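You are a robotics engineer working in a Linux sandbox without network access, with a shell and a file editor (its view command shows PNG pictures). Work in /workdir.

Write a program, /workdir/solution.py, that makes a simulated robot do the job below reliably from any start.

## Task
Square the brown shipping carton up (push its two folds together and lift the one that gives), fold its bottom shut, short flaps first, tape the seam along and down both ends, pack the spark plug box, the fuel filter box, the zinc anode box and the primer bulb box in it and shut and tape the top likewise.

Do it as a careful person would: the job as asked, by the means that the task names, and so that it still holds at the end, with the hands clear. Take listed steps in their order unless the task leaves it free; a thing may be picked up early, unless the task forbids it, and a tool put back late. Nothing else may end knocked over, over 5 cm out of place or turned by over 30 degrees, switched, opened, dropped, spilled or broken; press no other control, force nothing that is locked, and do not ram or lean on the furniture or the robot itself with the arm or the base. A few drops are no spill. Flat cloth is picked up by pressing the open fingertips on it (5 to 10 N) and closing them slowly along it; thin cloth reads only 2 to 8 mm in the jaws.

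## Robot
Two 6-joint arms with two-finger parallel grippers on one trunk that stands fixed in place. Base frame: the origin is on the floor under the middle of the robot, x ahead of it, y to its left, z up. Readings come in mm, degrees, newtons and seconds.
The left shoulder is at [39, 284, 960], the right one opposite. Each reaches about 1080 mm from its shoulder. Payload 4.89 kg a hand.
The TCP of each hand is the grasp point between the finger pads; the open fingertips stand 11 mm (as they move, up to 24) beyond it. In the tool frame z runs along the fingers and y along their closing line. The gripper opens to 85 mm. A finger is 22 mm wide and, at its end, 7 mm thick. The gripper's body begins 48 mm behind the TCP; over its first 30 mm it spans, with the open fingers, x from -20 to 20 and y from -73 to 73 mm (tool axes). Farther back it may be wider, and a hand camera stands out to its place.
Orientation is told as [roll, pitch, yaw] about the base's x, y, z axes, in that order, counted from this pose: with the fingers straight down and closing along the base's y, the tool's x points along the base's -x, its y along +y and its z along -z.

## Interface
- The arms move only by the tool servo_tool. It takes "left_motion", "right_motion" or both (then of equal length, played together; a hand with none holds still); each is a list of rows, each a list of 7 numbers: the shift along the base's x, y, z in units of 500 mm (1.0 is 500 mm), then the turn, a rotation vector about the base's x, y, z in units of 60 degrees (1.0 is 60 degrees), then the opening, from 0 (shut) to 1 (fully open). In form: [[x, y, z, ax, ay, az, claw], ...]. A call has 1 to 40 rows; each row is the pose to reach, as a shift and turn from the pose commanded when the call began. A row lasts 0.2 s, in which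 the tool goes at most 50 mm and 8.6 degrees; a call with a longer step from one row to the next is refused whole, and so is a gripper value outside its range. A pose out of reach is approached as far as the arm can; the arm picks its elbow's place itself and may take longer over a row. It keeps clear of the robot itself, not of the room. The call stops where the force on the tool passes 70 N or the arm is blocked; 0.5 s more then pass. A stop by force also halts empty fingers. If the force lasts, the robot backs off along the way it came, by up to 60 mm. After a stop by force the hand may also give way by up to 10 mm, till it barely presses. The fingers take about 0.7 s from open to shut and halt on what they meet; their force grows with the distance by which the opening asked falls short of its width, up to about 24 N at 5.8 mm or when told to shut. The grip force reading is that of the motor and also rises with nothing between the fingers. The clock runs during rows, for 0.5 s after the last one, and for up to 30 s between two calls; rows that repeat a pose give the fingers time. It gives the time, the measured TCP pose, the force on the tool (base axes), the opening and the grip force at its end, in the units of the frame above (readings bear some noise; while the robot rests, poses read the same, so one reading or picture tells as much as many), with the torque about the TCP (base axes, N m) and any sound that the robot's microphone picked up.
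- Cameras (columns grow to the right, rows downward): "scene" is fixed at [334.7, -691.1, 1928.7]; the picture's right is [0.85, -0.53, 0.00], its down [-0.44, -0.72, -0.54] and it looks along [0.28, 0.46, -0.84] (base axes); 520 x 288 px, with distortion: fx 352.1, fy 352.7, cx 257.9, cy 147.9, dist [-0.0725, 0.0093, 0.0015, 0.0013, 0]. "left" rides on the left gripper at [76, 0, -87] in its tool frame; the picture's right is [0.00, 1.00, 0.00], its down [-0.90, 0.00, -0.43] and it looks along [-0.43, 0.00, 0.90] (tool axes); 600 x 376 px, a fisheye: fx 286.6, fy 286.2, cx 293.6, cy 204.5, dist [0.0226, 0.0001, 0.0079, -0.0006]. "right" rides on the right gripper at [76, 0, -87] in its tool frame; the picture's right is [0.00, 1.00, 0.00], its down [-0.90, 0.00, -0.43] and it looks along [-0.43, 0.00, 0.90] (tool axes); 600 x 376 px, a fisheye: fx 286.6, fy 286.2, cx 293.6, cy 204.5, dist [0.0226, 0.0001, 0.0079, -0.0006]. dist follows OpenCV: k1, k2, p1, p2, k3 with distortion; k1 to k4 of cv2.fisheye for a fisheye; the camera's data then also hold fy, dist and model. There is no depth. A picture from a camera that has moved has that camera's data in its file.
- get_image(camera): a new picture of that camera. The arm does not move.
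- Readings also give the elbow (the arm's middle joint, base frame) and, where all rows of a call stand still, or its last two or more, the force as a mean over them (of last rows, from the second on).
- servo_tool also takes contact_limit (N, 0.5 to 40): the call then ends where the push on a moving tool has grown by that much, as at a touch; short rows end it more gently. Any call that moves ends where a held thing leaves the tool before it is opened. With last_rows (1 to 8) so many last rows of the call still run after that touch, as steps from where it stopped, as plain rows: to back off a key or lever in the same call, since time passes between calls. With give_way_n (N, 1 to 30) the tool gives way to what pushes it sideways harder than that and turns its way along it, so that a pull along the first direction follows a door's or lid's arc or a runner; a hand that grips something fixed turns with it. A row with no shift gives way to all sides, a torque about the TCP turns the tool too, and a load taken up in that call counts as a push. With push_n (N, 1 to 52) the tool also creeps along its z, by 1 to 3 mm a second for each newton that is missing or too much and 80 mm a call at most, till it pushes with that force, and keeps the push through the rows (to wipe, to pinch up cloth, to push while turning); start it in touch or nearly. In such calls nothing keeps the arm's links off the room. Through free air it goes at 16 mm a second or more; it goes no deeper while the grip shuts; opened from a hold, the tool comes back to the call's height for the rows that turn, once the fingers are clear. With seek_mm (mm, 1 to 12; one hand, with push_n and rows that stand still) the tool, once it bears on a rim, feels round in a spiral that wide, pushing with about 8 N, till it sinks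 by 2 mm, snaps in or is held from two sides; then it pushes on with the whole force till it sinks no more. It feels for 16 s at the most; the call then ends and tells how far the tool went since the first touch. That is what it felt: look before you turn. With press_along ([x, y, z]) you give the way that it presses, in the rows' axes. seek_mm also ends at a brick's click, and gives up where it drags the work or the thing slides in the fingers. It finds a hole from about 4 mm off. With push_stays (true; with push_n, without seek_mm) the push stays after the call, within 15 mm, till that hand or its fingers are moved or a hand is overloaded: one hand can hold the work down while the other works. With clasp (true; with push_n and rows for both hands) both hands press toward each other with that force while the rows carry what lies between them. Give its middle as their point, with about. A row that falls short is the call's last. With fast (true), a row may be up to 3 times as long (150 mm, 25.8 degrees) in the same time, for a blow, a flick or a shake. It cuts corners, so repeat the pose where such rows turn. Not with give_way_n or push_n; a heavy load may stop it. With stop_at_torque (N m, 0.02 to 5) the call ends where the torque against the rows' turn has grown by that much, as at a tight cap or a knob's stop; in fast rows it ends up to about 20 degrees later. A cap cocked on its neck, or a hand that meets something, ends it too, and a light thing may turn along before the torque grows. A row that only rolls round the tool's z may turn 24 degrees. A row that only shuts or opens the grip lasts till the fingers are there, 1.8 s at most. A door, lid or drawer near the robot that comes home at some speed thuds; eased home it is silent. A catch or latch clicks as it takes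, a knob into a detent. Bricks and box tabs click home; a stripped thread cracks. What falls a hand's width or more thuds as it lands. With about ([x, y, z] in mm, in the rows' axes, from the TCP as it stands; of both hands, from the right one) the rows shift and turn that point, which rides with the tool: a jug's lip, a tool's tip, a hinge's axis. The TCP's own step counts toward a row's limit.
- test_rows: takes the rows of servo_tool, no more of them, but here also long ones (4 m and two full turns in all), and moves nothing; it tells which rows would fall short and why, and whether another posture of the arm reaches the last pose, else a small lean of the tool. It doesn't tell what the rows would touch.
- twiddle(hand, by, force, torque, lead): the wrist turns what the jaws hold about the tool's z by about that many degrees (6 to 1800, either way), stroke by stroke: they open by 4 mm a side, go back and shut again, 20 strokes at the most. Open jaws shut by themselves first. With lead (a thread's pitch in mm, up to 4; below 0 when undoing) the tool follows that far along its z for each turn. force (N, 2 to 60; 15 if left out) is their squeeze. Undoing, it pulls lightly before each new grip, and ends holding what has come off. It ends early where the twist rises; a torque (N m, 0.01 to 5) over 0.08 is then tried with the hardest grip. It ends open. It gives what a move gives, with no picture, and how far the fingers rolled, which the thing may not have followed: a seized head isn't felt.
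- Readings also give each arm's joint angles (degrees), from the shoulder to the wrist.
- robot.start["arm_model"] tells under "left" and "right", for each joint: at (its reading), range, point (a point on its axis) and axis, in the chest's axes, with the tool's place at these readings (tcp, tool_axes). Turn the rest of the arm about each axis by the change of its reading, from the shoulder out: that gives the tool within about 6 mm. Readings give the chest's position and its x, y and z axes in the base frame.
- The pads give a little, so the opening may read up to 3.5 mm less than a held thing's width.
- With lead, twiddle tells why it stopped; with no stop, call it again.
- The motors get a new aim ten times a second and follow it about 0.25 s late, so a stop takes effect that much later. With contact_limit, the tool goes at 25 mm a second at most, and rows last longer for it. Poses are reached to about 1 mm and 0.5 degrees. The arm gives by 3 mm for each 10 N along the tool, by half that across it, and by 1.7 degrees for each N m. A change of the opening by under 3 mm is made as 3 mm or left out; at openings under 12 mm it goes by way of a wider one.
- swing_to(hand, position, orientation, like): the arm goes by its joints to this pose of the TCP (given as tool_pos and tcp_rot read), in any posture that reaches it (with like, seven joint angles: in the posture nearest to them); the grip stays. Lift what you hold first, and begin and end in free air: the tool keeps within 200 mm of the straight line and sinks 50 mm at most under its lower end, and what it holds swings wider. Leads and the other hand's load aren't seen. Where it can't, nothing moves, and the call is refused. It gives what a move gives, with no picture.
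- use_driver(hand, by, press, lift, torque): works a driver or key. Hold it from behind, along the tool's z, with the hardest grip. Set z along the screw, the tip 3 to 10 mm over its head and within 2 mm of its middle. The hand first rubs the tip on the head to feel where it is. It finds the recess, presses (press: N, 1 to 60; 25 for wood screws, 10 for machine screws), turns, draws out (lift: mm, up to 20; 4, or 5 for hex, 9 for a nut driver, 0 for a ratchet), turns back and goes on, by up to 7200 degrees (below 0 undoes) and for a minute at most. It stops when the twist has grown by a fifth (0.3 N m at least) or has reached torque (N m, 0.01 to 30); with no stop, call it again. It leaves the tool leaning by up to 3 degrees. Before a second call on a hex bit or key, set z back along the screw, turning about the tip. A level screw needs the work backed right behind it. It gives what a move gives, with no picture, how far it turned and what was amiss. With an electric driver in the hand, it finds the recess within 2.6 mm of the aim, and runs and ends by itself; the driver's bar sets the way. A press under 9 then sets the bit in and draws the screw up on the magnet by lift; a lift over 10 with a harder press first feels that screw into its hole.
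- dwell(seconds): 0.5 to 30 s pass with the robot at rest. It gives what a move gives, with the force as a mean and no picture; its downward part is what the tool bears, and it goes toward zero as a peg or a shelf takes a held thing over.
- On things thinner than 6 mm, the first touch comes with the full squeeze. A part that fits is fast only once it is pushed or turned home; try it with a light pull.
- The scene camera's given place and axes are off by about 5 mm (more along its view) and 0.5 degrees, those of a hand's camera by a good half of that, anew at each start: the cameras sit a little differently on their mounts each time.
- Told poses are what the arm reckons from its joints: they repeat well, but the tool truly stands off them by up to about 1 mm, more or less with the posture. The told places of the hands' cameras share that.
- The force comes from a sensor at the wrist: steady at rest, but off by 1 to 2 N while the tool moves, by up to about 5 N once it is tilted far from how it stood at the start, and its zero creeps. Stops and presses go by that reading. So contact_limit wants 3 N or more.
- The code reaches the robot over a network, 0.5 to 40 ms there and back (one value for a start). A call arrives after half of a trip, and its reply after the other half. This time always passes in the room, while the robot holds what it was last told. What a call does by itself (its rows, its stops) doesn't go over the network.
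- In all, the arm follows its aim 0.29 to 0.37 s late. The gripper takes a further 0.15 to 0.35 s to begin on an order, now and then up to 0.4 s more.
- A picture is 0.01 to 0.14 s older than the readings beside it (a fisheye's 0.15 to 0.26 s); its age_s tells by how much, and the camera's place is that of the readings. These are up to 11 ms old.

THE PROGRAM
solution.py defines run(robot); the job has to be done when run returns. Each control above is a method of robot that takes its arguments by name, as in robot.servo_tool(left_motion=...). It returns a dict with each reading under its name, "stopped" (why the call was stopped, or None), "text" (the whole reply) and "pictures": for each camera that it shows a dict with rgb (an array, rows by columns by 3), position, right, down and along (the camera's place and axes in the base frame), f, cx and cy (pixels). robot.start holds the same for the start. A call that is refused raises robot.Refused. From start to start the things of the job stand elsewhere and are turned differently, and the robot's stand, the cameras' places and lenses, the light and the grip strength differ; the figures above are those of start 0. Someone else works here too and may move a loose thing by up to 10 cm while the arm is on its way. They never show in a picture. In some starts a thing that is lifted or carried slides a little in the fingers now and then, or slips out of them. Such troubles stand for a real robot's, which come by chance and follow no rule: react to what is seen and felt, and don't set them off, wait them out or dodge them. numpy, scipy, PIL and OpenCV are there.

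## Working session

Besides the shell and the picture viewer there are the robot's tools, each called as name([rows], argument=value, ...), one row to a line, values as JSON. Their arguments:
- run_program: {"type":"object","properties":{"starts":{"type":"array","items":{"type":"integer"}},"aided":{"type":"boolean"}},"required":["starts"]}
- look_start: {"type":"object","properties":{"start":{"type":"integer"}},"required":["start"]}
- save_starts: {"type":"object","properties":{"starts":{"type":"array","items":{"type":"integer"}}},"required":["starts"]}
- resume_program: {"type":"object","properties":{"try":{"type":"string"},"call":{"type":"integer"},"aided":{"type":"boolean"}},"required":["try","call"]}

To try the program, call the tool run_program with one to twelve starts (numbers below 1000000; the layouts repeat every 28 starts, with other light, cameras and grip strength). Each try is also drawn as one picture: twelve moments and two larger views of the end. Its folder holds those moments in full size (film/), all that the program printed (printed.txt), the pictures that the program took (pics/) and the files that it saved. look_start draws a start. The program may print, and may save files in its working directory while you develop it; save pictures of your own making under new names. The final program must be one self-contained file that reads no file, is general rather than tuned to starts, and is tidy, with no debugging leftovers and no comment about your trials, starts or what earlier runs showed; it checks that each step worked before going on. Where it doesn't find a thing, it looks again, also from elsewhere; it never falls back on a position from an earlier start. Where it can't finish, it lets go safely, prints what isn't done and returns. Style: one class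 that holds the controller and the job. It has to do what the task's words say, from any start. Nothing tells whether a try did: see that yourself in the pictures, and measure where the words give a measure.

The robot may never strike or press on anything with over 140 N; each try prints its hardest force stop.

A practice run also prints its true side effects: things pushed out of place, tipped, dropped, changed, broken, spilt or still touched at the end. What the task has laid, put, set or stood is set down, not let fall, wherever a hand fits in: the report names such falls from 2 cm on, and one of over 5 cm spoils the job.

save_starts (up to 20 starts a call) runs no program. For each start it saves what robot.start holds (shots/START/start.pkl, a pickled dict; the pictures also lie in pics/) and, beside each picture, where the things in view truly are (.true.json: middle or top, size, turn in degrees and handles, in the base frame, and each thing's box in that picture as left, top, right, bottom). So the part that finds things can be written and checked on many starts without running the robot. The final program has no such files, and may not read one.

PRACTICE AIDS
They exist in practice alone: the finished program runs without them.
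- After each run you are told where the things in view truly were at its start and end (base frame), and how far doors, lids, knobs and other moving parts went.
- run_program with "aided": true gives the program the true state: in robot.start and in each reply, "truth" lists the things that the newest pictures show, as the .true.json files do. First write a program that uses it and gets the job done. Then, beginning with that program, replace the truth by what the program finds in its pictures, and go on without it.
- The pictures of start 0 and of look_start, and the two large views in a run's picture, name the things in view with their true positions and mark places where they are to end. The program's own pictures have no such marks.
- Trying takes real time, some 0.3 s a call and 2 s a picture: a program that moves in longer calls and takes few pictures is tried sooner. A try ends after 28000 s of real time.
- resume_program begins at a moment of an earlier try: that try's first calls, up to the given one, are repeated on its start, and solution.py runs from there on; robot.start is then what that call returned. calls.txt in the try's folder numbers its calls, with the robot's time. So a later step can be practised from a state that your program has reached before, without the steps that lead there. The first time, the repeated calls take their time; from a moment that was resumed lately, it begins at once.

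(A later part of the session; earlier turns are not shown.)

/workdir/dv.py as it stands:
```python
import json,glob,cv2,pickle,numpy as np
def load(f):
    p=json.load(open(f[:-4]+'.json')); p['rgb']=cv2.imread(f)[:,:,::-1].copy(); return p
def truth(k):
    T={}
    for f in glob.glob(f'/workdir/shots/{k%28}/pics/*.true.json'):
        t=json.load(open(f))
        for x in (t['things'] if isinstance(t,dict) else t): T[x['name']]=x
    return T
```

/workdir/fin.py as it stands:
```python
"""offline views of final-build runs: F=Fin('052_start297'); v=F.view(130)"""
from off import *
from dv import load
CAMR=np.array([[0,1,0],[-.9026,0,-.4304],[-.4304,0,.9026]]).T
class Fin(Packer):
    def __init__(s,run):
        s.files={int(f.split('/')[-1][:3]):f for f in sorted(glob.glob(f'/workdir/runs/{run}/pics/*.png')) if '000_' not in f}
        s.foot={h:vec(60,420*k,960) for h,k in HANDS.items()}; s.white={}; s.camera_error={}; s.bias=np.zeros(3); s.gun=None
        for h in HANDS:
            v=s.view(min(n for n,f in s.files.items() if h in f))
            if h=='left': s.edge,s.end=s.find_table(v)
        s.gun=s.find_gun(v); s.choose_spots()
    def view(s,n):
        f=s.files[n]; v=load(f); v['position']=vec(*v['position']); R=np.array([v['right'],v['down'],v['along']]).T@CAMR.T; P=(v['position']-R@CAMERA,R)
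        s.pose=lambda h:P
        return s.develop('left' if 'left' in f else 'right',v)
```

View /workdir/o.png

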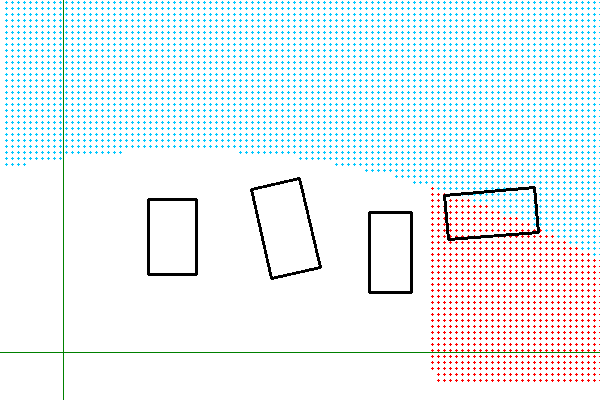

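run_program(starts=[7021,7000,7008,7009,7013,7016,7017,7018,7024,7032,7034,7049], aided=false)

```text
start 7021: the program ran to its end; ended at 911 s after 381 calls; force stops 0; side effects: none; picture: runs/070_start7021/film.png
truly, at the start (base frame, mm): brown shipping carton middle [818.0, -152.0, 742.0], turned -87.0 degrees; spark plug box middle [758.0, 39.0, 754.0], turned 30.0 degrees; brown shipping carton inside top [774.0, -155.0, 818.0], turned -87.0 degrees; fuel filter box middle [778.0, 240.0, 760.0], turned -159.0 degrees; zinc anode box middle [887.0, 35.0, 755.0], turned -101.0 degrees; primer bulb box middle [986.0, 220.0, 761.0], turned 133.0 degrees; brown shipping carton front bottom flap middle [730.0, -157.0, 742.0], turned to 0.0 degrees (shut 90.0, open 0.0); brown shipping carton left bottom flap middle [732.0, -121.0, 748.0], turned to 0.0 degrees (shut 90.0, open 0.0); brown shipping carton back bottom flap middle [737.0, -306.0, 751.0], turned to 0.0 degrees (shut 90.0, open 0.0); brown shipping carton left wall middle [817.0, -117.0, 748.0], turned to 2.0 degrees (shut 90.0, open 0.0)
truly, at the end (base frame, mm): brown shipping carton middle [816.0, -60.0, 792.0], turned -46.0 degrees; brown shipping carton back top flap middle [735.0, -142.0, 843.0], turned to 90.0 degrees (shut 90.0, open 0.0)
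truly, parts that move: brown shipping carton front bottom flap turns from 90 (shut) to 0 (open) degrees: 0 at the start, 0 to 90.3 on the way, 90 at the end; brown shipping carton left bottom flap turns from 90 (shut) to 0 (open) degrees: 0 at the start, 0 to 92.7 on the way, 89.7 at the end; brown shipping carton back bottom flap turns from 90 (shut) to 0 (open) degrees: 0 at the start, 0 to 90.3 on the way, 90 at the end; brown shipping carton left wall turns from 90 (shut) to 0 (open) degrees: 2 at the start, 2 to 135 on the way, 89.2 at the end; brown shipping carton left top flap turns from 90 (shut) to 0 (open) degrees: 0 at the start, 0 to 90 on the way, 89.8 at the end; brown shipping carton front top flap turns from 90 (shut) to 0 (open) degrees: 0 at the start, 0 to 90.3 on the way, 90.1 at the end; brown shipping carton back wall turns from 90 (shut) to 0 (open) degrees: 178 at the start, 45 to 178 on the way, 90.8 at the end; brown shipping carton back top flap turns from 90 (shut) to 0 (open) degrees: 0 at the start, -1.4 to 90.3 on the way, 90 at the end
The carton is packed and taped.

start 7000: the program ran to its end; ended at 1095 s after 483 calls; force stops 0; side effects: none; picture: runs/070_start7000/film.png
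truly, at the start (base frame, mm): brown shipping carton middle [753.0, -225.0, 742.0], turned -95.0 degrees; spark plug box middle [715.0, 136.0, 754.0], turned -68.0 degrees; brown shipping carton inside top [709.0, -221.0, 818.0], turned -95.0 degrees; fuel filter box middle [819.0, 188.0, 760.0], turned -132.0 degrees; zinc anode box middle [762.0, -1.0, 755.0], turned -135.0 degrees; primer bulb box middle [901.0, 9.0, 761.0], turned -19.0 degrees; brown shipping carton back bottom flap middle [651.0, -366.0, 751.0], turned to 0.0 degrees (shut 90.0, open 0.0); brown shipping carton back wall middle [740.0, -374.0, 751.0], turned to 178.0 degrees (shut 90.0, open 0.0); brown shipping carton front bottom flap middle [665.0, -217.0, 742.0], turned to 0.0 degrees (shut 90.0, open 0.0); brown shipping carton back top flap middle [828.0, -382.0, 751.0], turned to 0.0 degrees (shut 90.0, open 0.0); brown shipping carton left bottom flap middle [672.0, -182.0, 748.0], turned to 0.0 degrees (shut 90.0, open 0.0); brown shipping carton left wall middle [756.0, -190.0, 748.0], turned to 2.0 degrees (shut 90.0, open 0.0); brown shipping carton front top flap middle [842.0, -233.0, 742.0], turned to 0.0 degrees (shut 90.0, open 0.0); red tape gun middle [852.0, -609.0, 769.0], turned 11.0 degrees; brown shipping carton left top flap middle [841.0, -197.0, 748.0], turned to 0.0 degrees (shut 90.0, open 0.0)
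truly, at the end (base frame, mm): brown shipping carton middle [774.0, -56.0, 792.0], turned -45.0 degrees; brown shipping carton back top flap middle [694.0, -139.0, 843.0], turned to 89.8 degrees (shut 90.0, open 0.0); brown shipping carton right top flap middle [772.0, -164.0, 839.0], turned to 89.7 degrees (shut 90.0, open 0.0)
truly, parts that move: brown shipping carton back bottom flap turns from 90 (shut) to 0 (open) degrees: 0 at the start, -0.1 to 90.3 on the way, 90 at the end; brown shipping carton back wall turns from 90 (shut) to 0 (open) degrees: 178 at the start, 45 to 178 on the way, 90.8 at the end; brown shipping carton front bottom flap turns from 90 (shut) to 0 (open) degrees: 0 at the start, -0.1 to 90.2 on the way, 90 at the end; brown shipping carton back top flap turns from 90 (shut) to 0 (open) degrees: 0 at the start, -1.6 to 90.2 on the way, 89.8 at the end; brown shipping carton left bottom flap turns from 90 (shut) to 0 (open) degrees: 0 at the start, 0 to 93.3 on the way, 89.7 at the end; brown shipping carton left wall turns from 90 (shut) to 0 (open) degrees: 2 at the start, 2 to 135 on the way, 89.2 at the end; brown shipping carton front top flap turns from 90 (shut) to 0 (open) degrees: 0 at the start, -0.2 to 90.3 on the way, 90 at the end; brown shipping carton left top flap turns from 90 (shut) to 0 (open) degrees: 0 at the start, 0 to 90 on the way, 89.7 at the end
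Trouble while trying to make room for the carton: there is nothing firm under the fingers
Trouble while trying to shut and tape the bottom: stopped in row 4 (right hand): the held thing left the tool; the commanded pose is now the measured one
Trouble while trying to pack the zinc anode box: stopped in row 8 (left hand): the held thing left the tool; the commanded pose is now the measured one
Trouble while trying to pack the zinc anode box: stopped in row 6 (left hand): the held thing left the tool; the commanded pose is now the measured one
Trouble while trying to shut and tape the top: stopped in row 29 (right hand): the held thing left the tool; the commanded pose is now the measured one
The carton is packed and taped.

start 7008: the program ran to its end; ended at 921 s after 393 calls; force stops 0; side effects: none; picture: runs/070_start7008/film.png
truly, at the start (base frame, mm): brown shipping carton middle [771.0, -197.0, 742.0], turned -76.0 degrees; spark plug box middle [647.0, -5.0, 754.0], turned 112.0 degrees; brown shipping carton inside top [728.0, -208.0, 818.0], turned -76.0 degrees; fuel filter box middle [660.0, 210.0, 760.0], turned 116.0 degrees; zinc anode box middle [790.0, -8.0, 755.0], turned 70.0 degrees; primer bulb box middle [923.0, 48.0, 761.0], turned 93.0 degrees; brown shipping carton back bottom flap middle [721.0, -364.0, 751.0], turned to 0.0 degrees (shut 90.0, open 0.0); brown shipping carton front bottom flap middle [685.0, -218.0, 742.0], turned to 0.0 degrees (shut 90.0, open 0.0); brown shipping carton left bottom flap middle [680.0, -183.0, 748.0], turned to 0.0 degrees (shut 90.0, open 0.0); brown shipping carton back wall middle [808.0, -342.0, 751.0], turned to 178.0 degrees (shut 90.0, open 0.0); brown shipping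 carton left wall middle [763.0, -163.0, 748.0], turned to 2.0 degrees (shut 90.0, open 0.0)
truly, at the end (base frame, mm): brown shipping carton middle [779.0, -61.0, 792.0], turned -45.0 degrees; brown shipping carton back top flap middle [698.0, -144.0, 843.0], turned to 89.8 degrees (shut 90.0, open 0.0); brown shipping carton right top flap middle [777.0, -168.0, 839.0], turned to 89.7 degrees (shut 90.0, open 0.0)
truly, parts that move: brown shipping carton back bottom flap turns from 90 (shut) to 0 (open) degrees: 0 at the start, -0.3 to 90.3 on the way, 90 at the end; brown shipping carton front bottom flap turns from 90 (shut) to 0 (open) degrees: 0 at the start, 0 to 90.3 on the way, 90 at the end; brown shipping carton left bottom flap turns from 90 (shut) to 0 (open) degrees: 0 at the start, 0 to 93.2 on the way, 89.7 at the end; brown shipping carton back wall turns from 90 (shut) to 0 (open) degrees: 178 at the start, 45 to 178 on the way, 90.5 at the end; brown shipping carton left wall turns from 90 (shut) to 0 (open) degrees: 2 at the start, 2 to 135 on the way, 89.5 at the end; brown shipping carton left top flap turns from 90 (shut) to 0 (open) degrees: 0 at the start, 0 to 90 on the way, 89.7 at the end; brown shipping carton front top flap turns from 90 (shut) to 0 (open) degrees: 0 at the start, -0.1 to 90.3 on the way, 90 at the end; brown shipping carton back top flap turns from 90 (shut) to 0 (open) degrees: 0 at the start, -1.7 to 90.1 on the way, 89.8 at the end
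The carton is packed and taped.

start 7009: the program ran to its end; ended at 1044 s after 425 calls; force stops 0; side effects: none; picture: runs/070_start7009/film.png
truly, at the start (base frame, mm): brown shipping carton middle [883.0, -220.0, 742.0], turned -79.0 degrees; spark plug box middle [797.0, -5.0, 754.0], turned -101.0 degrees; brown shipping carton inside top [839.0, -229.0, 818.0], turned -79.0 degrees; fuel filter box middle [828.0, 83.0, 760.0], turned -179.0 degrees; zinc anode box middle [914.0, 2.0, 755.0], turned -65.0 degrees; primer bulb box middle [1014.0, 162.0, 761.0], turned 103.0 degrees; brown shipping carton back bottom flap middle [824.0, -384.0, 751.0], turned to 0.0 degrees (shut 90.0, open 0.0); brown shipping carton front bottom flap middle [796.0, -237.0, 742.0], turned to 0.0 degrees (shut 90.0, open 0.0); brown shipping carton left bottom flap middle [793.0, -202.0, 748.0], turned to 0.0 degrees (shut 90.0, open 0.0); brown shipping carton right bottom flap middle [834.0, -418.0, 744.0], turned to -0.0 degrees (shut 90.0, open 0.0)
truly, at the end (base frame, mm): brown shipping carton middle [857.0, -59.0, 792.0], turned -46.0 degrees
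truly, parts that move: brown shipping carton back bottom flap turns from 90 (shut) to 0 (open) degrees: 0 at the start, 0 to 90.3 on the way, 90 at the end; brown shipping carton front bottom flap turns from 90 (shut) to 0 (open) degrees: 0 at the start, -0.1 to 90.2 on the way, 90 at the end; brown shipping carton left bottom flap turns from 90 (shut) to 0 (open) degrees: 0 at the start, 0 to 92.9 on the way, 89.7 at the end; brown shipping carton right bottom flap turns from 90 (shut) to 0 (open) degrees: -0 at the start, -0 to 93.3 on the way, 89.7 at the end; brown shipping carton left wall turns from 90 (shut) to 0 (open) degrees: 2 at the start, 2 to 135 on the way, 88.6 at the end; brown shipping carton left top flap turns from 90 (shut) to 0 (open) degrees: 0 at the start, 0 to 90 on the way, 89.7 at the end; brown shipping carton front top flap turns from 90 (shut) to 0 (open) degrees: 0 at the start, -0.1 to 90.3 on the way, 90 at the end; brown shipping carton back wall turns from 90 (shut) to 0 (open) degrees: 178 at the start, 45 to 178 on the way, 91.4 at the end
Trouble while trying to turn the carton back: a hand can't get there
Trouble while trying to turn the carton back: a hand can't get there
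The carton is packed and taped.

start 7013: the program ran to its end; ended at 1018 s after 428 calls; force stops 0; side effects: none; picture: runs/070_start7013/film.png
truly, at the start (base frame, mm): brown shipping carton middle [734.0, -247.0, 742.0], turned -65.0 degrees; spark plug box middle [702.0, -21.0, 754.0], turned -59.0 degrees; brown shipping carton inside top [694.0, -265.0, 818.0], turned -65.0 degrees; fuel filter box middle [831.0, 96.0, 760.0], turned -54.0 degrees; zinc anode box middle [950.0, 32.0, 755.0], turned 73.0 degrees; primer bulb box middle [654.0, 147.0, 761.0], turned 57.0 degrees; brown shipping carton back bottom flap middle [717.0, -420.0, 751.0], turned to 0.0 degrees (shut 90.0, open 0.0); brown shipping carton front bottom flap middle [654.0, -284.0, 742.0], turned to 0.0 degrees (shut 90.0, open 0.0); brown shipping carton back wall middle [797.0, -382.0, 751.0], turned to 178.0 degrees (shut 90.0, open 0.0); brown shipping carton left bottom flap middle [642.0, -251.0, 748.0], turned to 0.0 degrees (shut 90.0, open 0.0); brown shipping carton left wall middle [720.0, -215.0, 748.0], turned to 2.0 degrees (shut 90.0, open 0.0); brown shipping carton back top flap middle [878.0, -345.0, 751.0], turned to 0.0 degrees (shut 90.0, open 0.0); brown shipping carton front top flap middle [815.0, -209.0, 742.0], turned to 0.0 degrees (shut 90.0, open 0.0); brown shipping carton left top flap middle [797.0, -179.0, 748.0], turned to 0.0 degrees (shut 90.0, open 0.0); red tape gun middle [842.0, -683.0, 769.0], turned -13.0 degrees
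truly, at the end (base frame, mm): brown shipping carton middle [777.0, -58.0, 792.0], turned -45.0 degrees; brown shipping carton back top flap middle [696.0, -140.0, 843.0], turned to 90.0 degrees (shut 90.0, open 0.0); brown shipping carton right top flap middle [774.0, -165.0, 839.0], turned to 89.8 degrees (shut 90.0, open 0.0)
truly, parts that move: brown shipping carton back bottom flap turns from 90 (shut) to 0 (open) degrees: 0 at the start, 0 to 90.3 on the way, 90 at the end; brown shipping carton front bottom flap turns from 90 (shut) to 0 (open) degrees: 0 at the start, 0 to 90.3 on the way, 90 at the end; brown shipping carton back wall turns from 90 (shut) to 0 (open) degrees: 178 at the start, 45 to 178 on the way, 90.6 at the end; brown shipping carton left bottom flap turns from 90 (shut) to 0 (open) degrees: 0 at the start, 0 to 93.6 on the way, 89.7 at the end; brown shipping carton left wall turns from 90 (shut) to 0 (open) degrees: 2 at the start, 2 to 135 on the way, 89.4 at the end; brown shipping carton back top flap turns from 90 (shut) to 0 (open) degrees: 0 at the start, -1.3 to 90.3 on the way, 90 at the end; brown shipping carton front top flap turns from 90 (shut) to 0 (open) degrees: 0 at the start, -0.2 to 90.3 on the way, 90.1 at the end; brown shipping carton left top flap turns from 90 (shut) to 0 (open) degrees: 0 at the start, 0 to 90.3 on the way, 89.8 at the end
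Trouble while trying to shut and tape the top: stopped in row 37 (right hand): the held thing left the tool; the commanded pose is now the measured one
The carton is packed and taped.

start 7016: the program ran to its end; ended at 906 s after 382 calls; force stops 0; side effects: none; picture: runs/070_start7016/film.png
truly, at the start (base frame, mm): brown shipping carton middle [810.0, -209.0, 742.0], turned -65.0 degrees; spark plug box middle [850.0, 27.0, 754.0], turned -81.0 degrees; brown shipping carton inside top [770.0, -228.0, 818.0], turned -65.0 degrees; fuel filter box middle [938.0, 126.0, 760.0], turned 119.0 degrees; zinc anode box middle [718.0, 159.0, 755.0], turned 52.0 degrees; primer bulb box middle [684.0, -8.0, 761.0], turned 56.0 degrees; brown shipping carton left bottom flap middle [718.0, -214.0, 748.0], turned to 0.0 degrees (shut 90.0, open 0.0); brown shipping carton front bottom flap middle [730.0, -247.0, 742.0], turned to 0.0 degrees (shut 90.0, open 0.0); brown shipping carton left wall middle [795.0, -177.0, 748.0], turned to 2.0 degrees (shut 90.0, open 0.0); brown shipping carton back bottom flap middle [794.0, -383.0, 751.0], turned to 0.0 degrees (shut 90.0, open 0.0); brown shipping carton back wall middle [874.0, -345.0, 751.0], turned to 178.0 degrees (shut 90.0, open 0.0); brown shipping carton left top flap middle [872.0, -141.0, 748.0], turned to 0.0 degrees (shut 90.0, open 0.0)
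truly, at the end (base frame, mm): brown shipping carton middle [779.0, -60.0, 792.0], turned -45.0 degrees; brown shipping carton back top flap middle [698.0, -143.0, 843.0], turned to 90.0 degrees (shut 90.0, open 0.0); brown shipping carton right top flap middle [777.0, -168.0, 839.0], turned to 89.8 degrees (shut 90.0, open 0.0)
truly, parts that move: brown shipping carton left bottom flap turns from 90 (shut) to 0 (open) degrees: 0 at the start, 0 to 93.3 on the way, 89.7 at the end; brown shipping carton front bottom flap turns from 90 (shut) to 0 (open) degrees: 0 at the start, 0 to 90.3 on the way, 90 at the end; brown shipping carton left wall turns from 90 (shut) to 0 (open) degrees: 2 at the start, 2 to 135 on the way, 89.2 at the end; brown shipping carton back bottom flap turns from 90 (shut) to 0 (open) degrees: 0 at the start, -0.1 to 90.3 on the way, 90 at the end; brown shipping carton back wall turns from 90 (shut) to 0 (open) degrees: 178 at the start, 45 to 178 on the way, 90.8 at the end; brown shipping carton left top flap turns from 90 (shut) to 0 (open) degrees: 0 at the start, 0 to 92.6 on the way, 89.8 at the end; brown shipping carton front top flap turns from 90 (shut) to 0 (open) degrees: 0 at the start, -0.1 to 90.3 on the way, 90.1 at the end; brown shipping carton back top flap turns from 90 (shut) to 0 (open) degrees: 0 at the start, -1.8 to 90.3 on the way, 90 at the end
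The carton is packed and taped.

start 7017: the program ran to its end; ended at 1182 s after 506 calls; force stops 0; side effects: none; picture: runs/070_start7017/film.png
truly, at the start (base frame, mm): brown shipping carton middle [762.0, -69.0, 742.0], turned -84.0 degrees; spark plug box middle [705.0, 222.0, 754.0], turned 43.0 degrees; brown shipping carton inside top [718.0, -73.0, 818.0], turned -84.0 degrees; fuel filter box middle [877.0, 264.0, 760.0], turned 112.0 degrees; zinc anode box middle [843.0, 94.0, 755.0], turned 9.0 degrees; primer bulb box middle [976.0, 29.0, 761.0], turned -114.0 degrees; brown shipping carton back bottom flap middle [689.0, -227.0, 751.0], turned to 0.0 degrees (shut 90.0, open 0.0); brown shipping carton back wall middle [777.0, -218.0, 751.0], turned to 178.0 degrees (shut 90.0, open 0.0); brown shipping carton right wall middle [781.0, -253.0, 744.0], turned to 2.0 degrees (shut 90.0, open 0.0); brown shipping carton front bottom flap middle [674.0, -77.0, 742.0], turned to 0.0 degrees (shut 90.0, open 0.0); brown shipping carton left bottom flap middle [674.0, -42.0, 748.0], turned to 0.0 degrees (shut 90.0, open 0.0); brown shipping carton back top flap middle [866.0, -209.0, 751.0], turned to 0.0 degrees (shut 90.0, open 0.0); brown shipping carton left wall middle [759.0, -34.0, 748.0], turned to 2.0 degrees (shut 90.0, open 0.0); brown shipping carton left top flap middle [843.0, -25.0, 748.0], turned to 0.0 degrees (shut 90.0, open 0.0); brown shipping carton front top flap middle [851.0, -60.0, 742.0], turned to 0.0 degrees (shut 90.0, open 0.0)
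truly, at the end (base frame, mm): brown shipping carton middle [781.0, -60.0, 792.0], turned -45.0 degrees; brown shipping carton back top flap middle [701.0, -143.0, 843.0], turned to 89.7 degrees (shut 90.0, open 0.0); brown shipping carton right top flap middle [779.0, -168.0, 839.0], turned to 89.7 degrees (shut 90.0, open 0.0)
truly, parts that move: brown shipping carton back bottom flap turns from 90 (shut) to 0 (open) degrees: 0 at the start, -0.2 to 90.3 on the way, 90 at the end; brown shipping carton back wall turns from 90 (shut) to 0 (open) degrees: 178 at the start, 45 to 178 on the way, 91 at the end; brown shipping carton right wall turns from 90 (shut) to 0 (open) degrees: 2 at the start, 2 to 135 on the way, 89 at the end; brown shipping carton front bottom flap turns from 90 (shut) to 0 (open) degrees: 0 at the start, 0 to 90.2 on the way, 90 at the end; brown shipping carton left bottom flap turns from 90 (shut) to 0 (open) degrees: 0 at the start, 0 to 93.2 on the way, 89.7 at the end; brown shipping carton back top flap turns from 90 (shut) to 0 (open) degrees: 0 at the start, -1.5 to 90.2 on the way, 89.7 at the end; brown shipping carton left wall turns from 90 (shut) to 0 (open) degrees: 2 at the start, 2 to 135 on the way, 89 at the end; brown shipping carton left top flap turns from 90 (shut) to 0 (open) degrees: 0 at the start, 0 to 92.5 on the way, 89.7 at the end
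Trouble while trying to pack the fuel filter box: the fuel filter box meets something on its way in
Trouble while trying to free the left hand: a hand can't get there
Trouble while trying to shut and tape the top: the roller doesn't bear on the carton
Trouble while trying to shut and tape the top: stopped in row 23 (right hand): the held thing left the tool; the commanded pose is now the measured one
The carton is packed and taped.

start 7018: the program ran to its end; ended at 850 s after 360 calls; force stops 0; side effects: none; picture: runs/070_start7018/film.png
truly, at the start (base frame, mm): brown shipping carton middle [847.0, -188.0, 742.0], turned -85.0 degrees; spark plug box middle [713.0, -44.0, 754.0], turned -87.0 degrees; brown shipping carton inside top [802.0, -191.0, 818.0], turned -85.0 degrees; fuel filter box middle [826.0, 312.0, 760.0], turned 26.0 degrees; zinc anode box middle [817.0, 152.0, 755.0], turned 30.0 degrees; primer bulb box middle [869.0, 35.0, 761.0], turned -142.0 degrees; brown shipping carton back bottom flap middle [771.0, -345.0, 751.0], turned to 0.0 degrees (shut 90.0, open 0.0); brown shipping carton front bottom flap middle [758.0, -195.0, 742.0], turned to 0.0 degrees (shut 90.0, open 0.0); brown shipping carton left bottom flap middle [759.0, -160.0, 748.0], turned to 0.0 degrees (shut 90.0, open 0.0); brown shipping carton back wall middle [860.0, -337.0, 751.0], turned to 178.0 degrees (shut 90.0, open 0.0)
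truly, at the end (base frame, mm): brown shipping carton middle [811.0, -58.0, 792.0], turned -45.0 degrees; brown shipping carton back top flap middle [730.0, -140.0, 843.0], turned to 90.0 degrees (shut 90.0, open 0.0)
truly, parts that move: brown shipping carton back bottom flap turns from 90 (shut) to 0 (open) degrees: 0 at the start, -0.4 to 90.3 on the way, 90 at the end; brown shipping carton front bottom flap turns from 90 (shut) to 0 (open) degrees: 0 at the start, -0.1 to 90.2 on the way, 90 at the end; brown shipping carton left bottom flap turns from 90 (shut) to 0 (open) degrees: 0 at the start, 0 to 92.6 on the way, 89.7 at the end; brown shipping carton back wall turns from 90 (shut) to 0 (open) degrees: 178 at the start, 45 to 178 on the way, 90.7 at the end; brown shipping carton left wall turns from 90 (shut) to 0 (open) degrees: 2 at the start, 2 to 135 on the way, 89.3 at the end; brown shipping carton left top flap turns from 90 (shut) to 0 (open) degrees: 0 at the start, 0 to 90 on the way, 89.8 at the end; brown shipping carton front top flap turns from 90 (shut) to 0 (open) degrees: 0 at the start, 0 to 90.3 on the way, 90.1 at the end; brown shipping carton back top flap turns from 90 (shut) to 0 (open) degrees: 0 at the start, -1.3 to 90.3 on the way, 90 at the end
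The carton is packed and taped.

start 7024: the program ran to its end; ended at 879 s after 373 calls; force stops 0; side effects: none; picture: runs/070_start7024/film.png
truly, at the start (base frame, mm): spark plug box middle [786.0, 12.0, 754.0], turned 100.0 degrees; brown shipping carton inside top [884.0, -204.0, 818.0], turned -134.0 degrees; fuel filter box middle [775.0, 220.0, 760.0], turned 107.0 degrees; zinc anode box middle [884.0, 6.0, 755.0], turned 157.0 degrees; primer bulb box middle [822.0, 114.0, 761.0], turned 26.0 degrees; brown shipping carton back bottom flap middle [747.0, -281.0, 751.0], turned to 0.0 degrees (shut 90.0, open 0.0); brown shipping carton right bottom flap middle [726.0, -309.0, 744.0], turned to -0.0 degrees (shut 90.0, open 0.0); brown shipping carton back wall middle [811.0, -343.0, 751.0], turned to 178.0 degrees (shut 90.0, open 0.0); brown shipping carton back top flap middle [875.0, -405.0, 751.0], turned to 0.0 degrees (shut 90.0, open 0.0); brown shipping carton front bottom flap middle [852.0, -174.0, 742.0], turned to 0.0 degrees (shut 90.0, open 0.0); brown shipping carton left bottom flap middle [879.0, -151.0, 748.0], turned to 0.0 degrees (shut 90.0, open 0.0); brown shipping carton left wall middle [940.0, -210.0, 748.0], turned to 2.0 degrees (shut 90.0, open 0.0); brown shipping carton front top flap middle [979.0, -298.0, 742.0], turned to 0.0 degrees (shut 90.0, open 0.0); red tape gun middle [844.0, -606.0, 769.0], turned 10.0 degrees; brown shipping carton left top flap middle [1001.0, -270.0, 748.0], turned to 0.0 degrees (shut 90.0, open 0.0)
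truly, at the end (base frame, mm): brown shipping carton middle [776.0, -59.0, 792.0], turned -45.0 degrees; brown shipping carton back top flap middle [696.0, -142.0, 843.0], turned to 90.0 degrees (shut 90.0, open 0.0); brown shipping carton right top flap middle [774.0, -167.0, 839.0], turned to 89.8 degrees (shut 90.0, open 0.0)
truly, parts that move: brown shipping carton back bottom flap turns from 90 (shut) to 0 (open) degrees: 0 at the start, -0.4 to 90.3 on the way, 90 at the end; brown shipping carton right bottom flap turns from 90 (shut) to 0 (open) degrees: -0 at the start, -0 to 94.9 on the way, 89.7 at the end; brown shipping carton back wall turns from 90 (shut) to 0 (open) degrees: 178 at the start, 45 to 178 on the way, 90.9 at the end; brown shipping carton back top flap turns from 90 (shut) to 0 (open) degrees: 0 at the start, -1.9 to 90.3 on the way, 90 at the end; brown shipping carton front bottom flap turns from 90 (shut) to 0 (open) degrees: 0 at the start, -0.1 to 90.3 on the way, 90 at the end; brown shipping carton left bottom flap turns from 90 (shut) to 0 (open) degrees: 0 at the start, 0 to 94 on the way, 89.7 at the end; brown shipping carton left wall turns from 90 (shut) to 0 (open) degrees: 2 at the start, 2 to 135 on the way, 89.1 at the end; brown shipping carton front top flap turns from 90 (shut) to 0 (open) degrees: 0 at the start, 0 to 90.3 on the way, 90.1 at the end
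The carton is packed and taped.

start 7032: the program ran to its end; ended at 893 s after 387 calls; force stops 0; side effects: none; picture: runs/070_start7032/film.png
truly, at the start (base frame, mm): spark plug box middle [681.0, 80.0, 754.0], turned -12.0 degrees; brown shipping carton inside top [856.0, -269.0, 818.0], turned -129.0 degrees; fuel filter box middle [839.0, 106.0, 760.0], turned -75.0 degrees; zinc anode box middle [753.0, -25.0, 755.0], turned 159.0 degrees; primer bulb box middle [925.0, -25.0, 761.0], turned 5.0 degrees; brown shipping carton back bottom flap middle [727.0, -358.0, 751.0], turned to 0.0 degrees (shut 90.0, open 0.0); brown shipping carton right bottom flap middle [708.0, -388.0, 744.0], turned to -0.0 degrees (shut 90.0, open 0.0); brown shipping carton back wall middle [796.0, -414.0, 751.0], turned to 178.0 degrees (shut 90.0, open 0.0); brown shipping carton front bottom flap middle [821.0, -241.0, 742.0], turned to 0.0 degrees (shut 90.0, open 0.0); brown shipping carton left bottom flap middle [846.0, -216.0, 748.0], turned to 0.0 degrees (shut 90.0, open 0.0); brown shipping carton back top flap middle [865.0, -469.0, 751.0], turned to 0.0 degrees (shut 90.0, open 0.0)
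truly, at the end (base frame, mm): brown shipping carton middle [775.0, -57.0, 792.0], turned -45.0 degrees; brown shipping carton back top flap middle [695.0, -140.0, 843.0], turned to 90.0 degrees (shut 90.0, open 0.0); brown shipping carton right top flap middle [773.0, -164.0, 839.0], turned to 89.8 degrees (shut 90.0, open 0.0)
truly, parts that move: brown shipping carton back bottom flap turns from 90 (shut) to 0 (open) degrees: 0 at the start, -0.2 to 90.3 on the way, 90 at the end; brown shipping carton right bottom flap turns from 90 (shut) to 0 (open) degrees: -0 at the start, -0 to 93.4 on the way, 89.7 at the end; brown shipping carton back wall turns from 90 (shut) to 0 (open) degrees: 178 at the start, 45 to 178 on the way, 90.8 at the end; brown shipping carton front bottom flap turns from 90 (shut) to 0 (open) degrees: 0 at the start, -0.1 to 90.3 on the way, 90 at the end; brown shipping carton left bottom flap turns from 90 (shut) to 0 (open) degrees: 0 at the start, 0 to 93.2 on the way, 89.7 at the end; brown shipping carton back top flap turns from 90 (shut) to 0 (open) degrees: 0 at the start, -1.5 to 90.3 on the way, 90 at the end; brown shipping carton left wall turns from 90 (shut) to 0 (open) degrees: 2 at the start, 2 to 135 on the way, 89.2 at the end; brown shipping carton left top flap turns from 90 (shut) to 0 (open) degrees: 0 at the start, 0 to 90 on the way, 89.8 at the end
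The carton is packed and taped.

start 7034: the program ran to its end; ended at 920 s after 392 calls; force stops 0; side effects: none; picture: runs/070_start7034/film.png
truly, at the start (base frame, mm): spark plug box middle [729.0, -10.0, 754.0], turned 92.0 degrees; brown shipping carton inside top [784.0, -209.0, 818.0], turned -93.0 degrees; fuel filter box middle [957.0, 154.0, 760.0], turned -145.0 degrees; zinc anode box middle [850.0, 15.0, 755.0], turned -95.0 degrees; primer bulb box middle [984.0, -2.0, 761.0], turned -79.0 degrees; brown shipping carton back bottom flap middle [732.0, -357.0, 751.0], turned to 0.0 degrees (shut 90.0, open 0.0); brown shipping carton right bottom flap middle [735.0, -392.0, 744.0], turned to -0.0 degrees (shut 90.0, open 0.0); brown shipping carton back wall middle [821.0, -361.0, 751.0], turned to 178.0 degrees (shut 90.0, open 0.0); brown shipping carton right wall middle [819.0, -396.0, 744.0], turned to 2.0 degrees (shut 90.0, open 0.0); brown shipping carton front bottom flap middle [740.0, -207.0, 742.0], turned to 0.0 degrees (shut 90.0, open 0.0); brown shipping carton left bottom flap middle [745.0, -172.0, 748.0], turned to 0.0 degrees (shut 90.0, open 0.0); brown shipping carton back top flap middle [910.0, -365.0, 751.0], turned to 0.0 degrees (shut 90.0, open 0.0); brown shipping carton left wall middle [830.0, -176.0, 748.0], turned to 2.0 degrees (shut 90.0, open 0.0); brown shipping carton front top flap middle [917.0, -216.0, 742.0], turned to 0.0 degrees (shut 90.0, open 0.0)
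truly, at the end (base frame, mm): brown shipping carton middle [813.0, -57.0, 792.0], turned -46.0 degrees; brown shipping carton back top flap middle [733.0, -141.0, 843.0], turned to 90.0 degrees (shut 90.0, open 0.0)
truly, parts that move: brown shipping carton back bottom flap turns from 90 (shut) to 0 (open) degrees: 0 at the start, -0.1 to 90.3 on the way, 90 at the end; brown shipping carton right bottom flap turns from 90 (shut) to 0 (open) degrees: -0 at the start, -0 to 93.7 on the way, 89.7 at the end; brown shipping carton back wall turns from 90 (shut) to 0 (open) degrees: 178 at the start, 45 to 178 on the way, 91.8 at the end; brown shipping carton right wall turns from 90 (shut) to 0 (open) degrees: 2 at the start, 2 to 135 on the way, 88.2 at the end; brown shipping carton front bottom flap turns from 90 (shut) to 0 (open) degrees: 0 at the start, -0.1 to 90.3 on the way, 90 at the end; brown shipping carton left bottom flap turns from 90 (shut) to 0 (open) degrees: 0 at the start, 0 to 93.4 on the way, 89.7 at the end; brown shipping carton back top flap turns from 90 (shut) to 0 (open) degrees: 0 at the start, -1.3 to 90.3 on the way, 90 at the end; brown shipping carton left wall turns from 90 (shut) to 0 (open) degrees: 2 at the start, 2 to 135 on the way, 88.2 at the end
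The carton is packed and taped.

start 7049: the program ran to its end; ended at 927 s after 393 calls; force stops 0; side effects: none; picture: runs/070_start7049/film.png
truly, at the start (base frame, mm): brown shipping carton middle [818.0, -152.0, 742.0], turned -87.0 degrees; spark plug box middle [758.0, 39.0, 754.0], turned 30.0 degrees; brown shipping carton inside top [774.0, -155.0, 818.0], turned -87.0 degrees; fuel filter box middle [778.0, 240.0, 760.0], turned -159.0 degrees; zinc anode box middle [887.0, 35.0, 755.0], turned -101.0 degrees; primer bulb box middle [986.0, 220.0, 761.0], turned 133.0 degrees; brown shipping carton front bottom flap middle [730.0, -157.0, 742.0], turned to 0.0 degrees (shut 90.0, open 0.0); brown shipping carton left bottom flap middle [732.0, -121.0, 748.0], turned to 0.0 degrees (shut 90.0, open 0.0); brown shipping carton back bottom flap middle [737.0, -306.0, 751.0], turned to 0.0 degrees (shut 90.0, open 0.0); brown shipping carton left wall middle [817.0, -117.0, 748.0], turned to 2.0 degrees (shut 90.0, open 0.0)
truly, at the end (base frame, mm): brown shipping carton middle [811.0, -58.0, 792.0], turned -45.0 degrees; brown shipping carton back top flap middle [730.0, -141.0, 843.0], turned to 90.0 degrees (shut 90.0, open 0.0)
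truly, parts that move: brown shipping carton front bottom flap turns from 90 (shut) to 0 (open) degrees: 0 at the start, -0.1 to 90.3 on the way, 90 at the end; brown shipping carton left bottom flap turns from 90 (shut) to 0 (open) degrees: 0 at the start, 0 to 93.1 on the way, 89.7 at the end; brown shipping carton back bottom flap turns from 90 (shut) to 0 (open) degrees: 0 at the start, -0.1 to 90.3 on the way, 90 at the end; brown shipping carton left wall turns from 90 (shut) to 0 (open) degrees: 2 at the start, 2 to 135 on the way, 89.2 at the end; brown shipping carton left top flap turns from 90 (shut) to 0 (open) degrees: 0 at the start, 0 to 90 on the way, 89.8 at the end; brown shipping carton front top flap turns from 90 (shut) to 0 (open) degrees: 0 at the start, 0 to 90.3 on the way, 90.1 at the end; brown shipping carton back wall turns from 90 (shut) to 0 (open) degrees: 178 at the start, 45 to 178 on the way, 90.8 at the end; brown shipping carton back top flap turns from 90 (shut) to 0 (open) degrees: 0 at the start, -1.3 to 90.3 on the way, 90 at the end
The carton is packed and taped.
```

```bash
cd /workdir; rm -rf src_070; cp -r src src_070; (python leaf.py 070 2>/dev/null > o1.txt & python chk.py 070; wait); cat o1.txt; grep -n -B6 -A8 "swing\|Refused\|refused" runs/070_start7009/calls.txt | cut -c1-170 | sed -n 1,5p; head -5 runs/070_start7009/calls.txt
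```

```text
0 070_start7000 [1140. -148. -103.] 0.97 moved [ 0. -1.  0.] 0.99
8 070_start7008 [1234. -199.  -88.] 0.99 moved [0. 0. 0.] 0.99
9 070_start7009 [1277. -175.  -90.] 0.96 moved [ 1. -4.  0.] 0.98
13 070_start7013 [1142. -215.  -82.] 0.98 moved [ 1. -1.  0.] 0.99
16 070_start7016 [1186. -271.  -82.] 0.99 moved [-1. -1.  0.] 0.99
17 070_start7017 [1211.  -96.  -91.] 0.99 moved [-3.  0.  0.] 0.99
18 070_start7018 [1139. -150.  -77.] 0.98 moved [-1. -0.  0.] 0.99
21 070_start7021 [1346.  -80.  -92.] 0.77 moved [-2.  0.  1.] 0.98
24 070_start7024 [1214. -271.  -90.] 0.99 moved [ 1. -1.  0.] 0.99
4 070_start7032 [1226. -269.  -98.] 0.99 moved [-4. -1.  0.] 0.99
6 070_start7034 [1259. -271.  -91.] 0.98 moved [-2. -1.  0.] 0.99
21 070_start7049 [1309.    4.  -68.] 0.5 moved [ 63.  21. -24.] 0.74
1 2.3 s servo_tool
2 2.4 s get_image
3 2.5 s get_image
4 4.6 s servo_tool
5 4.6 s get_image
```

View /workdir/o.png

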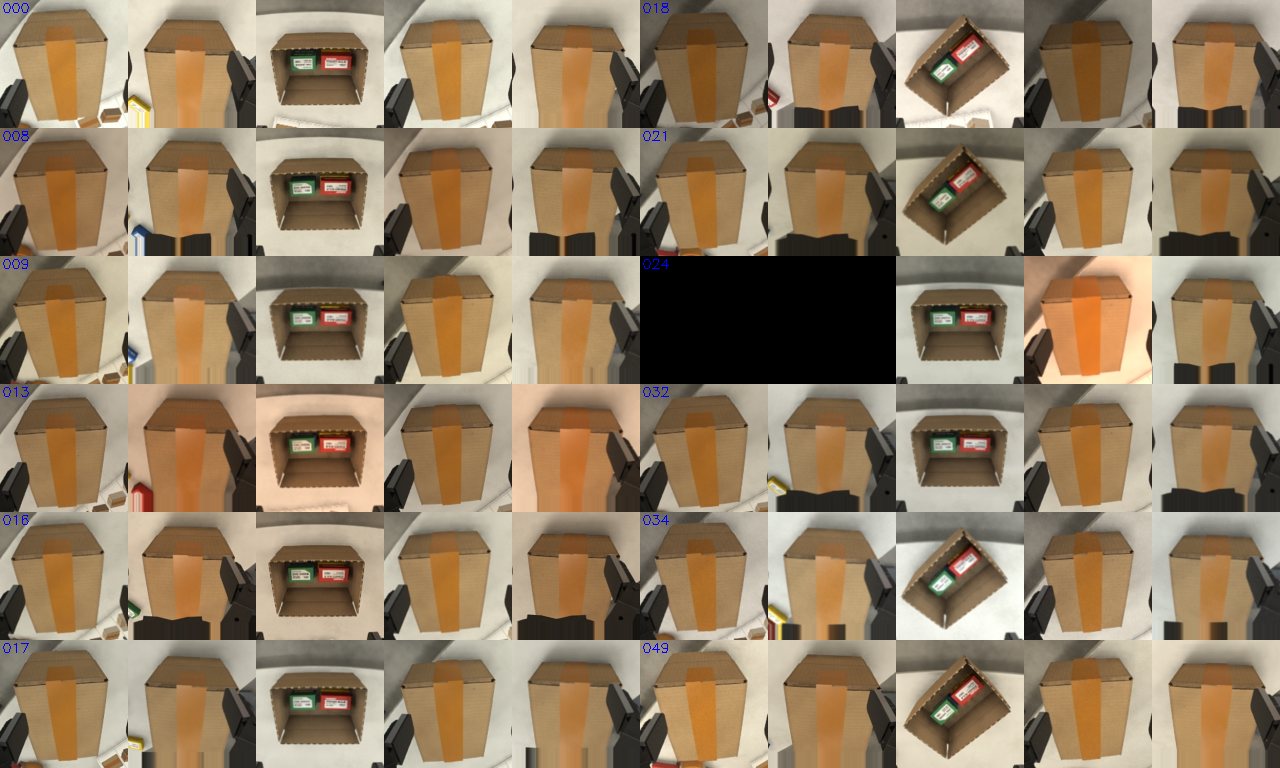

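```bash
cd /workdir && sed -n 60,170p src/b_ctrl.py; grep -n "    def carry" -A75 src/d_job.py
```

```text
        wrist, normal = self.wrist(hand, pose)
        span = wrist - WRIST_LINK * unit(np.cross(pose[1][:, 2], normal))
        return max(np.linalg.norm(np.cross(span, normal)) - ARM + 12, 0)

    def raised(self, hand, pose, height=CLEAR):
        """The pose at that height or more, drawn toward the arm's foot where it's out of reach."""
        pose = shifted(pose, UP * max(height - pose[0][2], 0))
        outward = level(heading(self.wrist(hand, pose)[0]))
        return shifted(pose, -1.15 * self.out_of_reach(hand, pose) * outward)

    def line(self, hand, start, goal, step):
        """The straight way between two poses, turning to the side that the wrist allows, as a
        function of the share gone, and the number of rows that it needs."""
        swing = Rotation.from_matrix(goal[1] @ start[1].T).as_rotvec(degrees=True)

        def way(share):
            return (start[0] + (goal[0] - start[0]) * share,
                    turn(swing, share) @ start[1] @ turn(UP, spin * share), goal[2])

        spin, angle = 0, np.linalg.norm(swing)
        if angle > 20:
            shares = np.linspace(0, 1, 13)
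            roll = np.unwrap([self.wrist_roll(hand, way(s)) for s in shares], period=360)[-1]
            spin = wrap(roll) - roll
            angle = 12 * max(angle_between(way(s)[1], way(s + 1 / 12)[1]) for s in shares[:-1])
        return way, int(np.ceil(max(np.linalg.norm(goal[0] - start[0]) / step, angle / 8, 0.5)))

    def move(self, step=48, rest=0, limit=None, **ways):
        """Takes the named hands to a pose each, or through lists of poses in step with each
        other. With a limit it ends at a touch, and tells whether there was one."""
        ways = {hand: [self.aim[hand], *(way if isinstance(way, list) else [way])]
                for hand, way in ways.items()}
        rows = []
        for legs in zip(*(zip(way, way[1:]) for way in ways.values())):
            lines = {hand: self.line(hand, *leg, step) for hand, leg in zip(ways, legs)}
            count = max(needed for _, needed in lines.values())
            rows += [{hand: way(k / count) for hand, (way, _) in lines.items()}
                     for k in range(1, count + 1)]
        rows += rows[-1:] * rest
        for first in range(0, len(rows), 40):
            others = {hand: pose for hand, pose in self.aim.items() if hand not in ways}
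            stop = self.send(rows[first:first + 40], limit)
            if not stop:
                continue
            if "as much as was asked" in stop:
                if others and any(self.missed(hand, pose) > 1 for hand, pose in others.items()):
                    self.move(**others)
                return True
            if "left the tool" not in stop or any(hand in stop for hand in self.held):
                raise RuntimeError(stop)
            left = rows[first + int(re.search(r"row (\d+)", stop)[1]) - 1:]
            if others:
                self.move(**others)
            return self.move(step, 0, limit, **{hand: [row[hand] for row in left] for hand in ways})
        return False

    def missed(self, hand, pose):
        return np.linalg.norm(self.pose(hand)[0] - pose[0])

    def send(self, rows, limit):
        """Plays up to 40 rows of poses, and tells why they were stopped."""
        call = {"contact_limit": limit} if limit else {}
        for hand in rows[0]:
            start, axes, _ = self.aim[hand]
            call[hand + "_motion"] = [
                [*((point - start) / 500).tolist(),
                 *(Rotation.from_matrix(turned @ axes.T).as_rotvec(degrees=True) / 60).tolist(),
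                 float(opening)] for point, turned, opening in (row[hand] for row in rows)]
        stop = self.note(self.robot.servo_tool(**call))["stopped"]
        self.aim.update(rows[-1])
        self.views = {}
        short = 0
        for hand, pose in self.aim.items():
            off = max(self.missed(hand, pose) - 0.7 * np.linalg.norm(self.force(hand)),
                      2 * angle_between(self.pose(hand)[1], pose[1])
                      - 5 * np.linalg.norm(self.now[hand + "_moment"]))
            if stop or off > 3:
                self.aim[hand] = (*self.pose(hand), pose[2])
                short = max(short, off)
        if short > 20 and not stop:
            raise RuntimeError("a hand can't get there")
        return stop

    def nudge(self, hand, by, **options):
        return self.move(**{hand: shifted(self.aim[hand], by)}, **options)

    def grip(self, hand, opening):
        self.move(rest=2, **{hand: (*self.aim[hand][:2], opening)})

    def lower(self, depth, *hands, limit=3):
        """Lowers hands slowly until one of them touches something."""
        return self.move(step=2.5, limit=limit,
                         **{hand: shifted(self.aim[hand], -depth * UP) for hand in hands})

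    def press(self, force, free):
        """Brings the downward push of hands to a force; free has their readings out of touch."""
        lowest = {hand: self.pose(hand)[0][2] - 20 for hand in free}
        for _ in range(16):
            lack = {hand: force - (self.force(hand) - zero)[2] for hand, zero in free.items()}
            if max(np.abs(list(lack.values()))) < 2.5:
                return
            if any(self.pose(hand)[0][2] < z for hand, z in lowest.items()):
                break
            self.move(rest=1, **{hand: shifted(self.aim[hand], -0.4 * lack[hand] * UP)
                                 for hand in free})
        raise RuntimeError("there is nothing firm under the fingers")

    def travel(self, **goals):
        """Takes hands to their poses by way of a height at which nothing stands."""
        ways = {hand: [self.raised(hand, self.aim[hand]), self.raised(hand, goal), goal]
                for hand, goal in goals.items() if not self.is_at(hand, goal)}
310:    def carry(self, azimuth, shape):
311-        """Takes the carton between both hands to the work spot; where it is to get another
312-        shape, rolls it over forward by a quarter turn on the way."""
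313-        def key(place, its_shape, lean):
314-            return vec(*place[0] + 0.7 * place[1] @ its_shape[1], heading(place[1][:, 0]), lean, -4)
315-
316-        def off(at):
317-            return at + vec(*100 * level(at[3] + 90) + 140 * UP, 0, 0, gap)
318-
319-        self.locate_carton()
320-        rolls = shape != self.shape
321-        middle = self.spots[azimuth] + (shape[0][2] / 2 - shape[1][2]) * UP
322-        gap = 48 if self.shape == LYING else 30
323-        start = key(self.carton, self.shape, 55 if rolls else 27)
324-        goal = key((middle, turn(UP, azimuth)), shape, -35 if rolls else 27)
325-        up, apart = np.eye(6)[2], gap * np.eye(6)[5]
326-        self.travel(**self.clasp(off(start)))
327-        if self.move(limit=6, **self.clasp(start + apart)):
328-            raise RuntimeError("the hands don't get down beside the carton")
329-        free = self.force("left") - self.force("right")
330-        self.sweep(start + apart, start, rest=2)
331-        if (self.force("left") - self.force("right") - free) @ level(start[3]) < 12:
332-            raise RuntimeError("the carton is not between the hands")
333-        height = 900 if rolls else start[2] + 12
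334-        self.sweep(start, start + (height - start[2]) * up, goal + (height - goal[2]) * up,
335-                   goal + 10 * up)
336-        self.shape, self.carton = shape, (middle, turn(UP, azimuth))
337-        self.lower(22, *HANDS)
338-        goal[2] += self.pose("left")[0][2] - self.clasp(goal)["left"][0][2]
339-        self.sweep(goal, goal + apart, off(goal))
340-        self.locate_carton()
341-        if rolls and np.linalg.norm(self.carton[0] - middle) < 12:
342-            self.bias += self.carton[0] - middle
343-            self.carton = middle, self.carton[1]
344-
345-    # Folding
346-
347-    def at_carton(self, axes, opening, u, v, z):
348-        """The pose with the fingertips at a spot, all in the carton's axes, z over the hinges."""
349-        return by_tip(*outside(self.carton, (vec(u, v, z + HINGE), axes)), opening)
350-
351-    def left_fingers(self, *spot, opening=0.5):
352-        along = vec(1, 0, 0)
353-        return self.at_carton(tool(leaning(along, 35), along), opening, *spot)
354-
355-    def right_fingers(self, *spot):
356-        return self.at_carton(tool(-UP, vec(0, 1, 0)), 1, *spot)
357-
358-    def on_far_flap(self, angle):
359-        inward, z = on_flap(angle, 48, 3.5)
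360-        return self.right_fingers(-20, inward - 86, z)
361-
362-    def on_near_flap(self, angle):
363-        inward, z = on_flap(angle, np.interp(angle, (30, 80), (61, 48)), 3.5)
364-        return self.left_fingers(60, 50.4 - inward, z + 6.3, opening=0.58)
365-
366-    def fold_short_flaps(self):
367-        """Pushes both in at once, and leaves the open right hand lying across their ends."""
368-        left, right = self.left_fingers, self.right_fingers
369-        self.travel(left=left(135, 0, 110), right=right(-82.5, 0, 110))
370-        if self.move(left=left(135, 0, 45), right=right(-82.5, 0, 45), limit=5):
371-            raise RuntimeError("the fingers don't get down beside the short flaps")
372-        angles = range(-5, 95, 6)
373-        self.move(left=[left(110 - d, 0, z - 3.5)
374-                        for d, z in (on_flap(a, 44, 10.5) for a in angles)],
375-                  right=[right(d - 67.5, 0, z - 3.5)
376-                         for d, z in (on_flap(min(a, 88), 46, 3.5) for a in angles)])
377-        self.move(right=right(0, 0, 3), step=8)
378-        self.move(right=right(0, 0, -8), step=4, rest=1)
379-
380-    def fold_far_flap(self):
381-        """Bends it over the short flaps with pinched fingers, as a push would shift the carton,
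382-        and hands it over to the right hand. Let go, it keeps about half of its bend."""
383-        along, across, _ = np.eye(3)
384-
385-        def pinch(angle, opening=0, back=0, sink=0):
```

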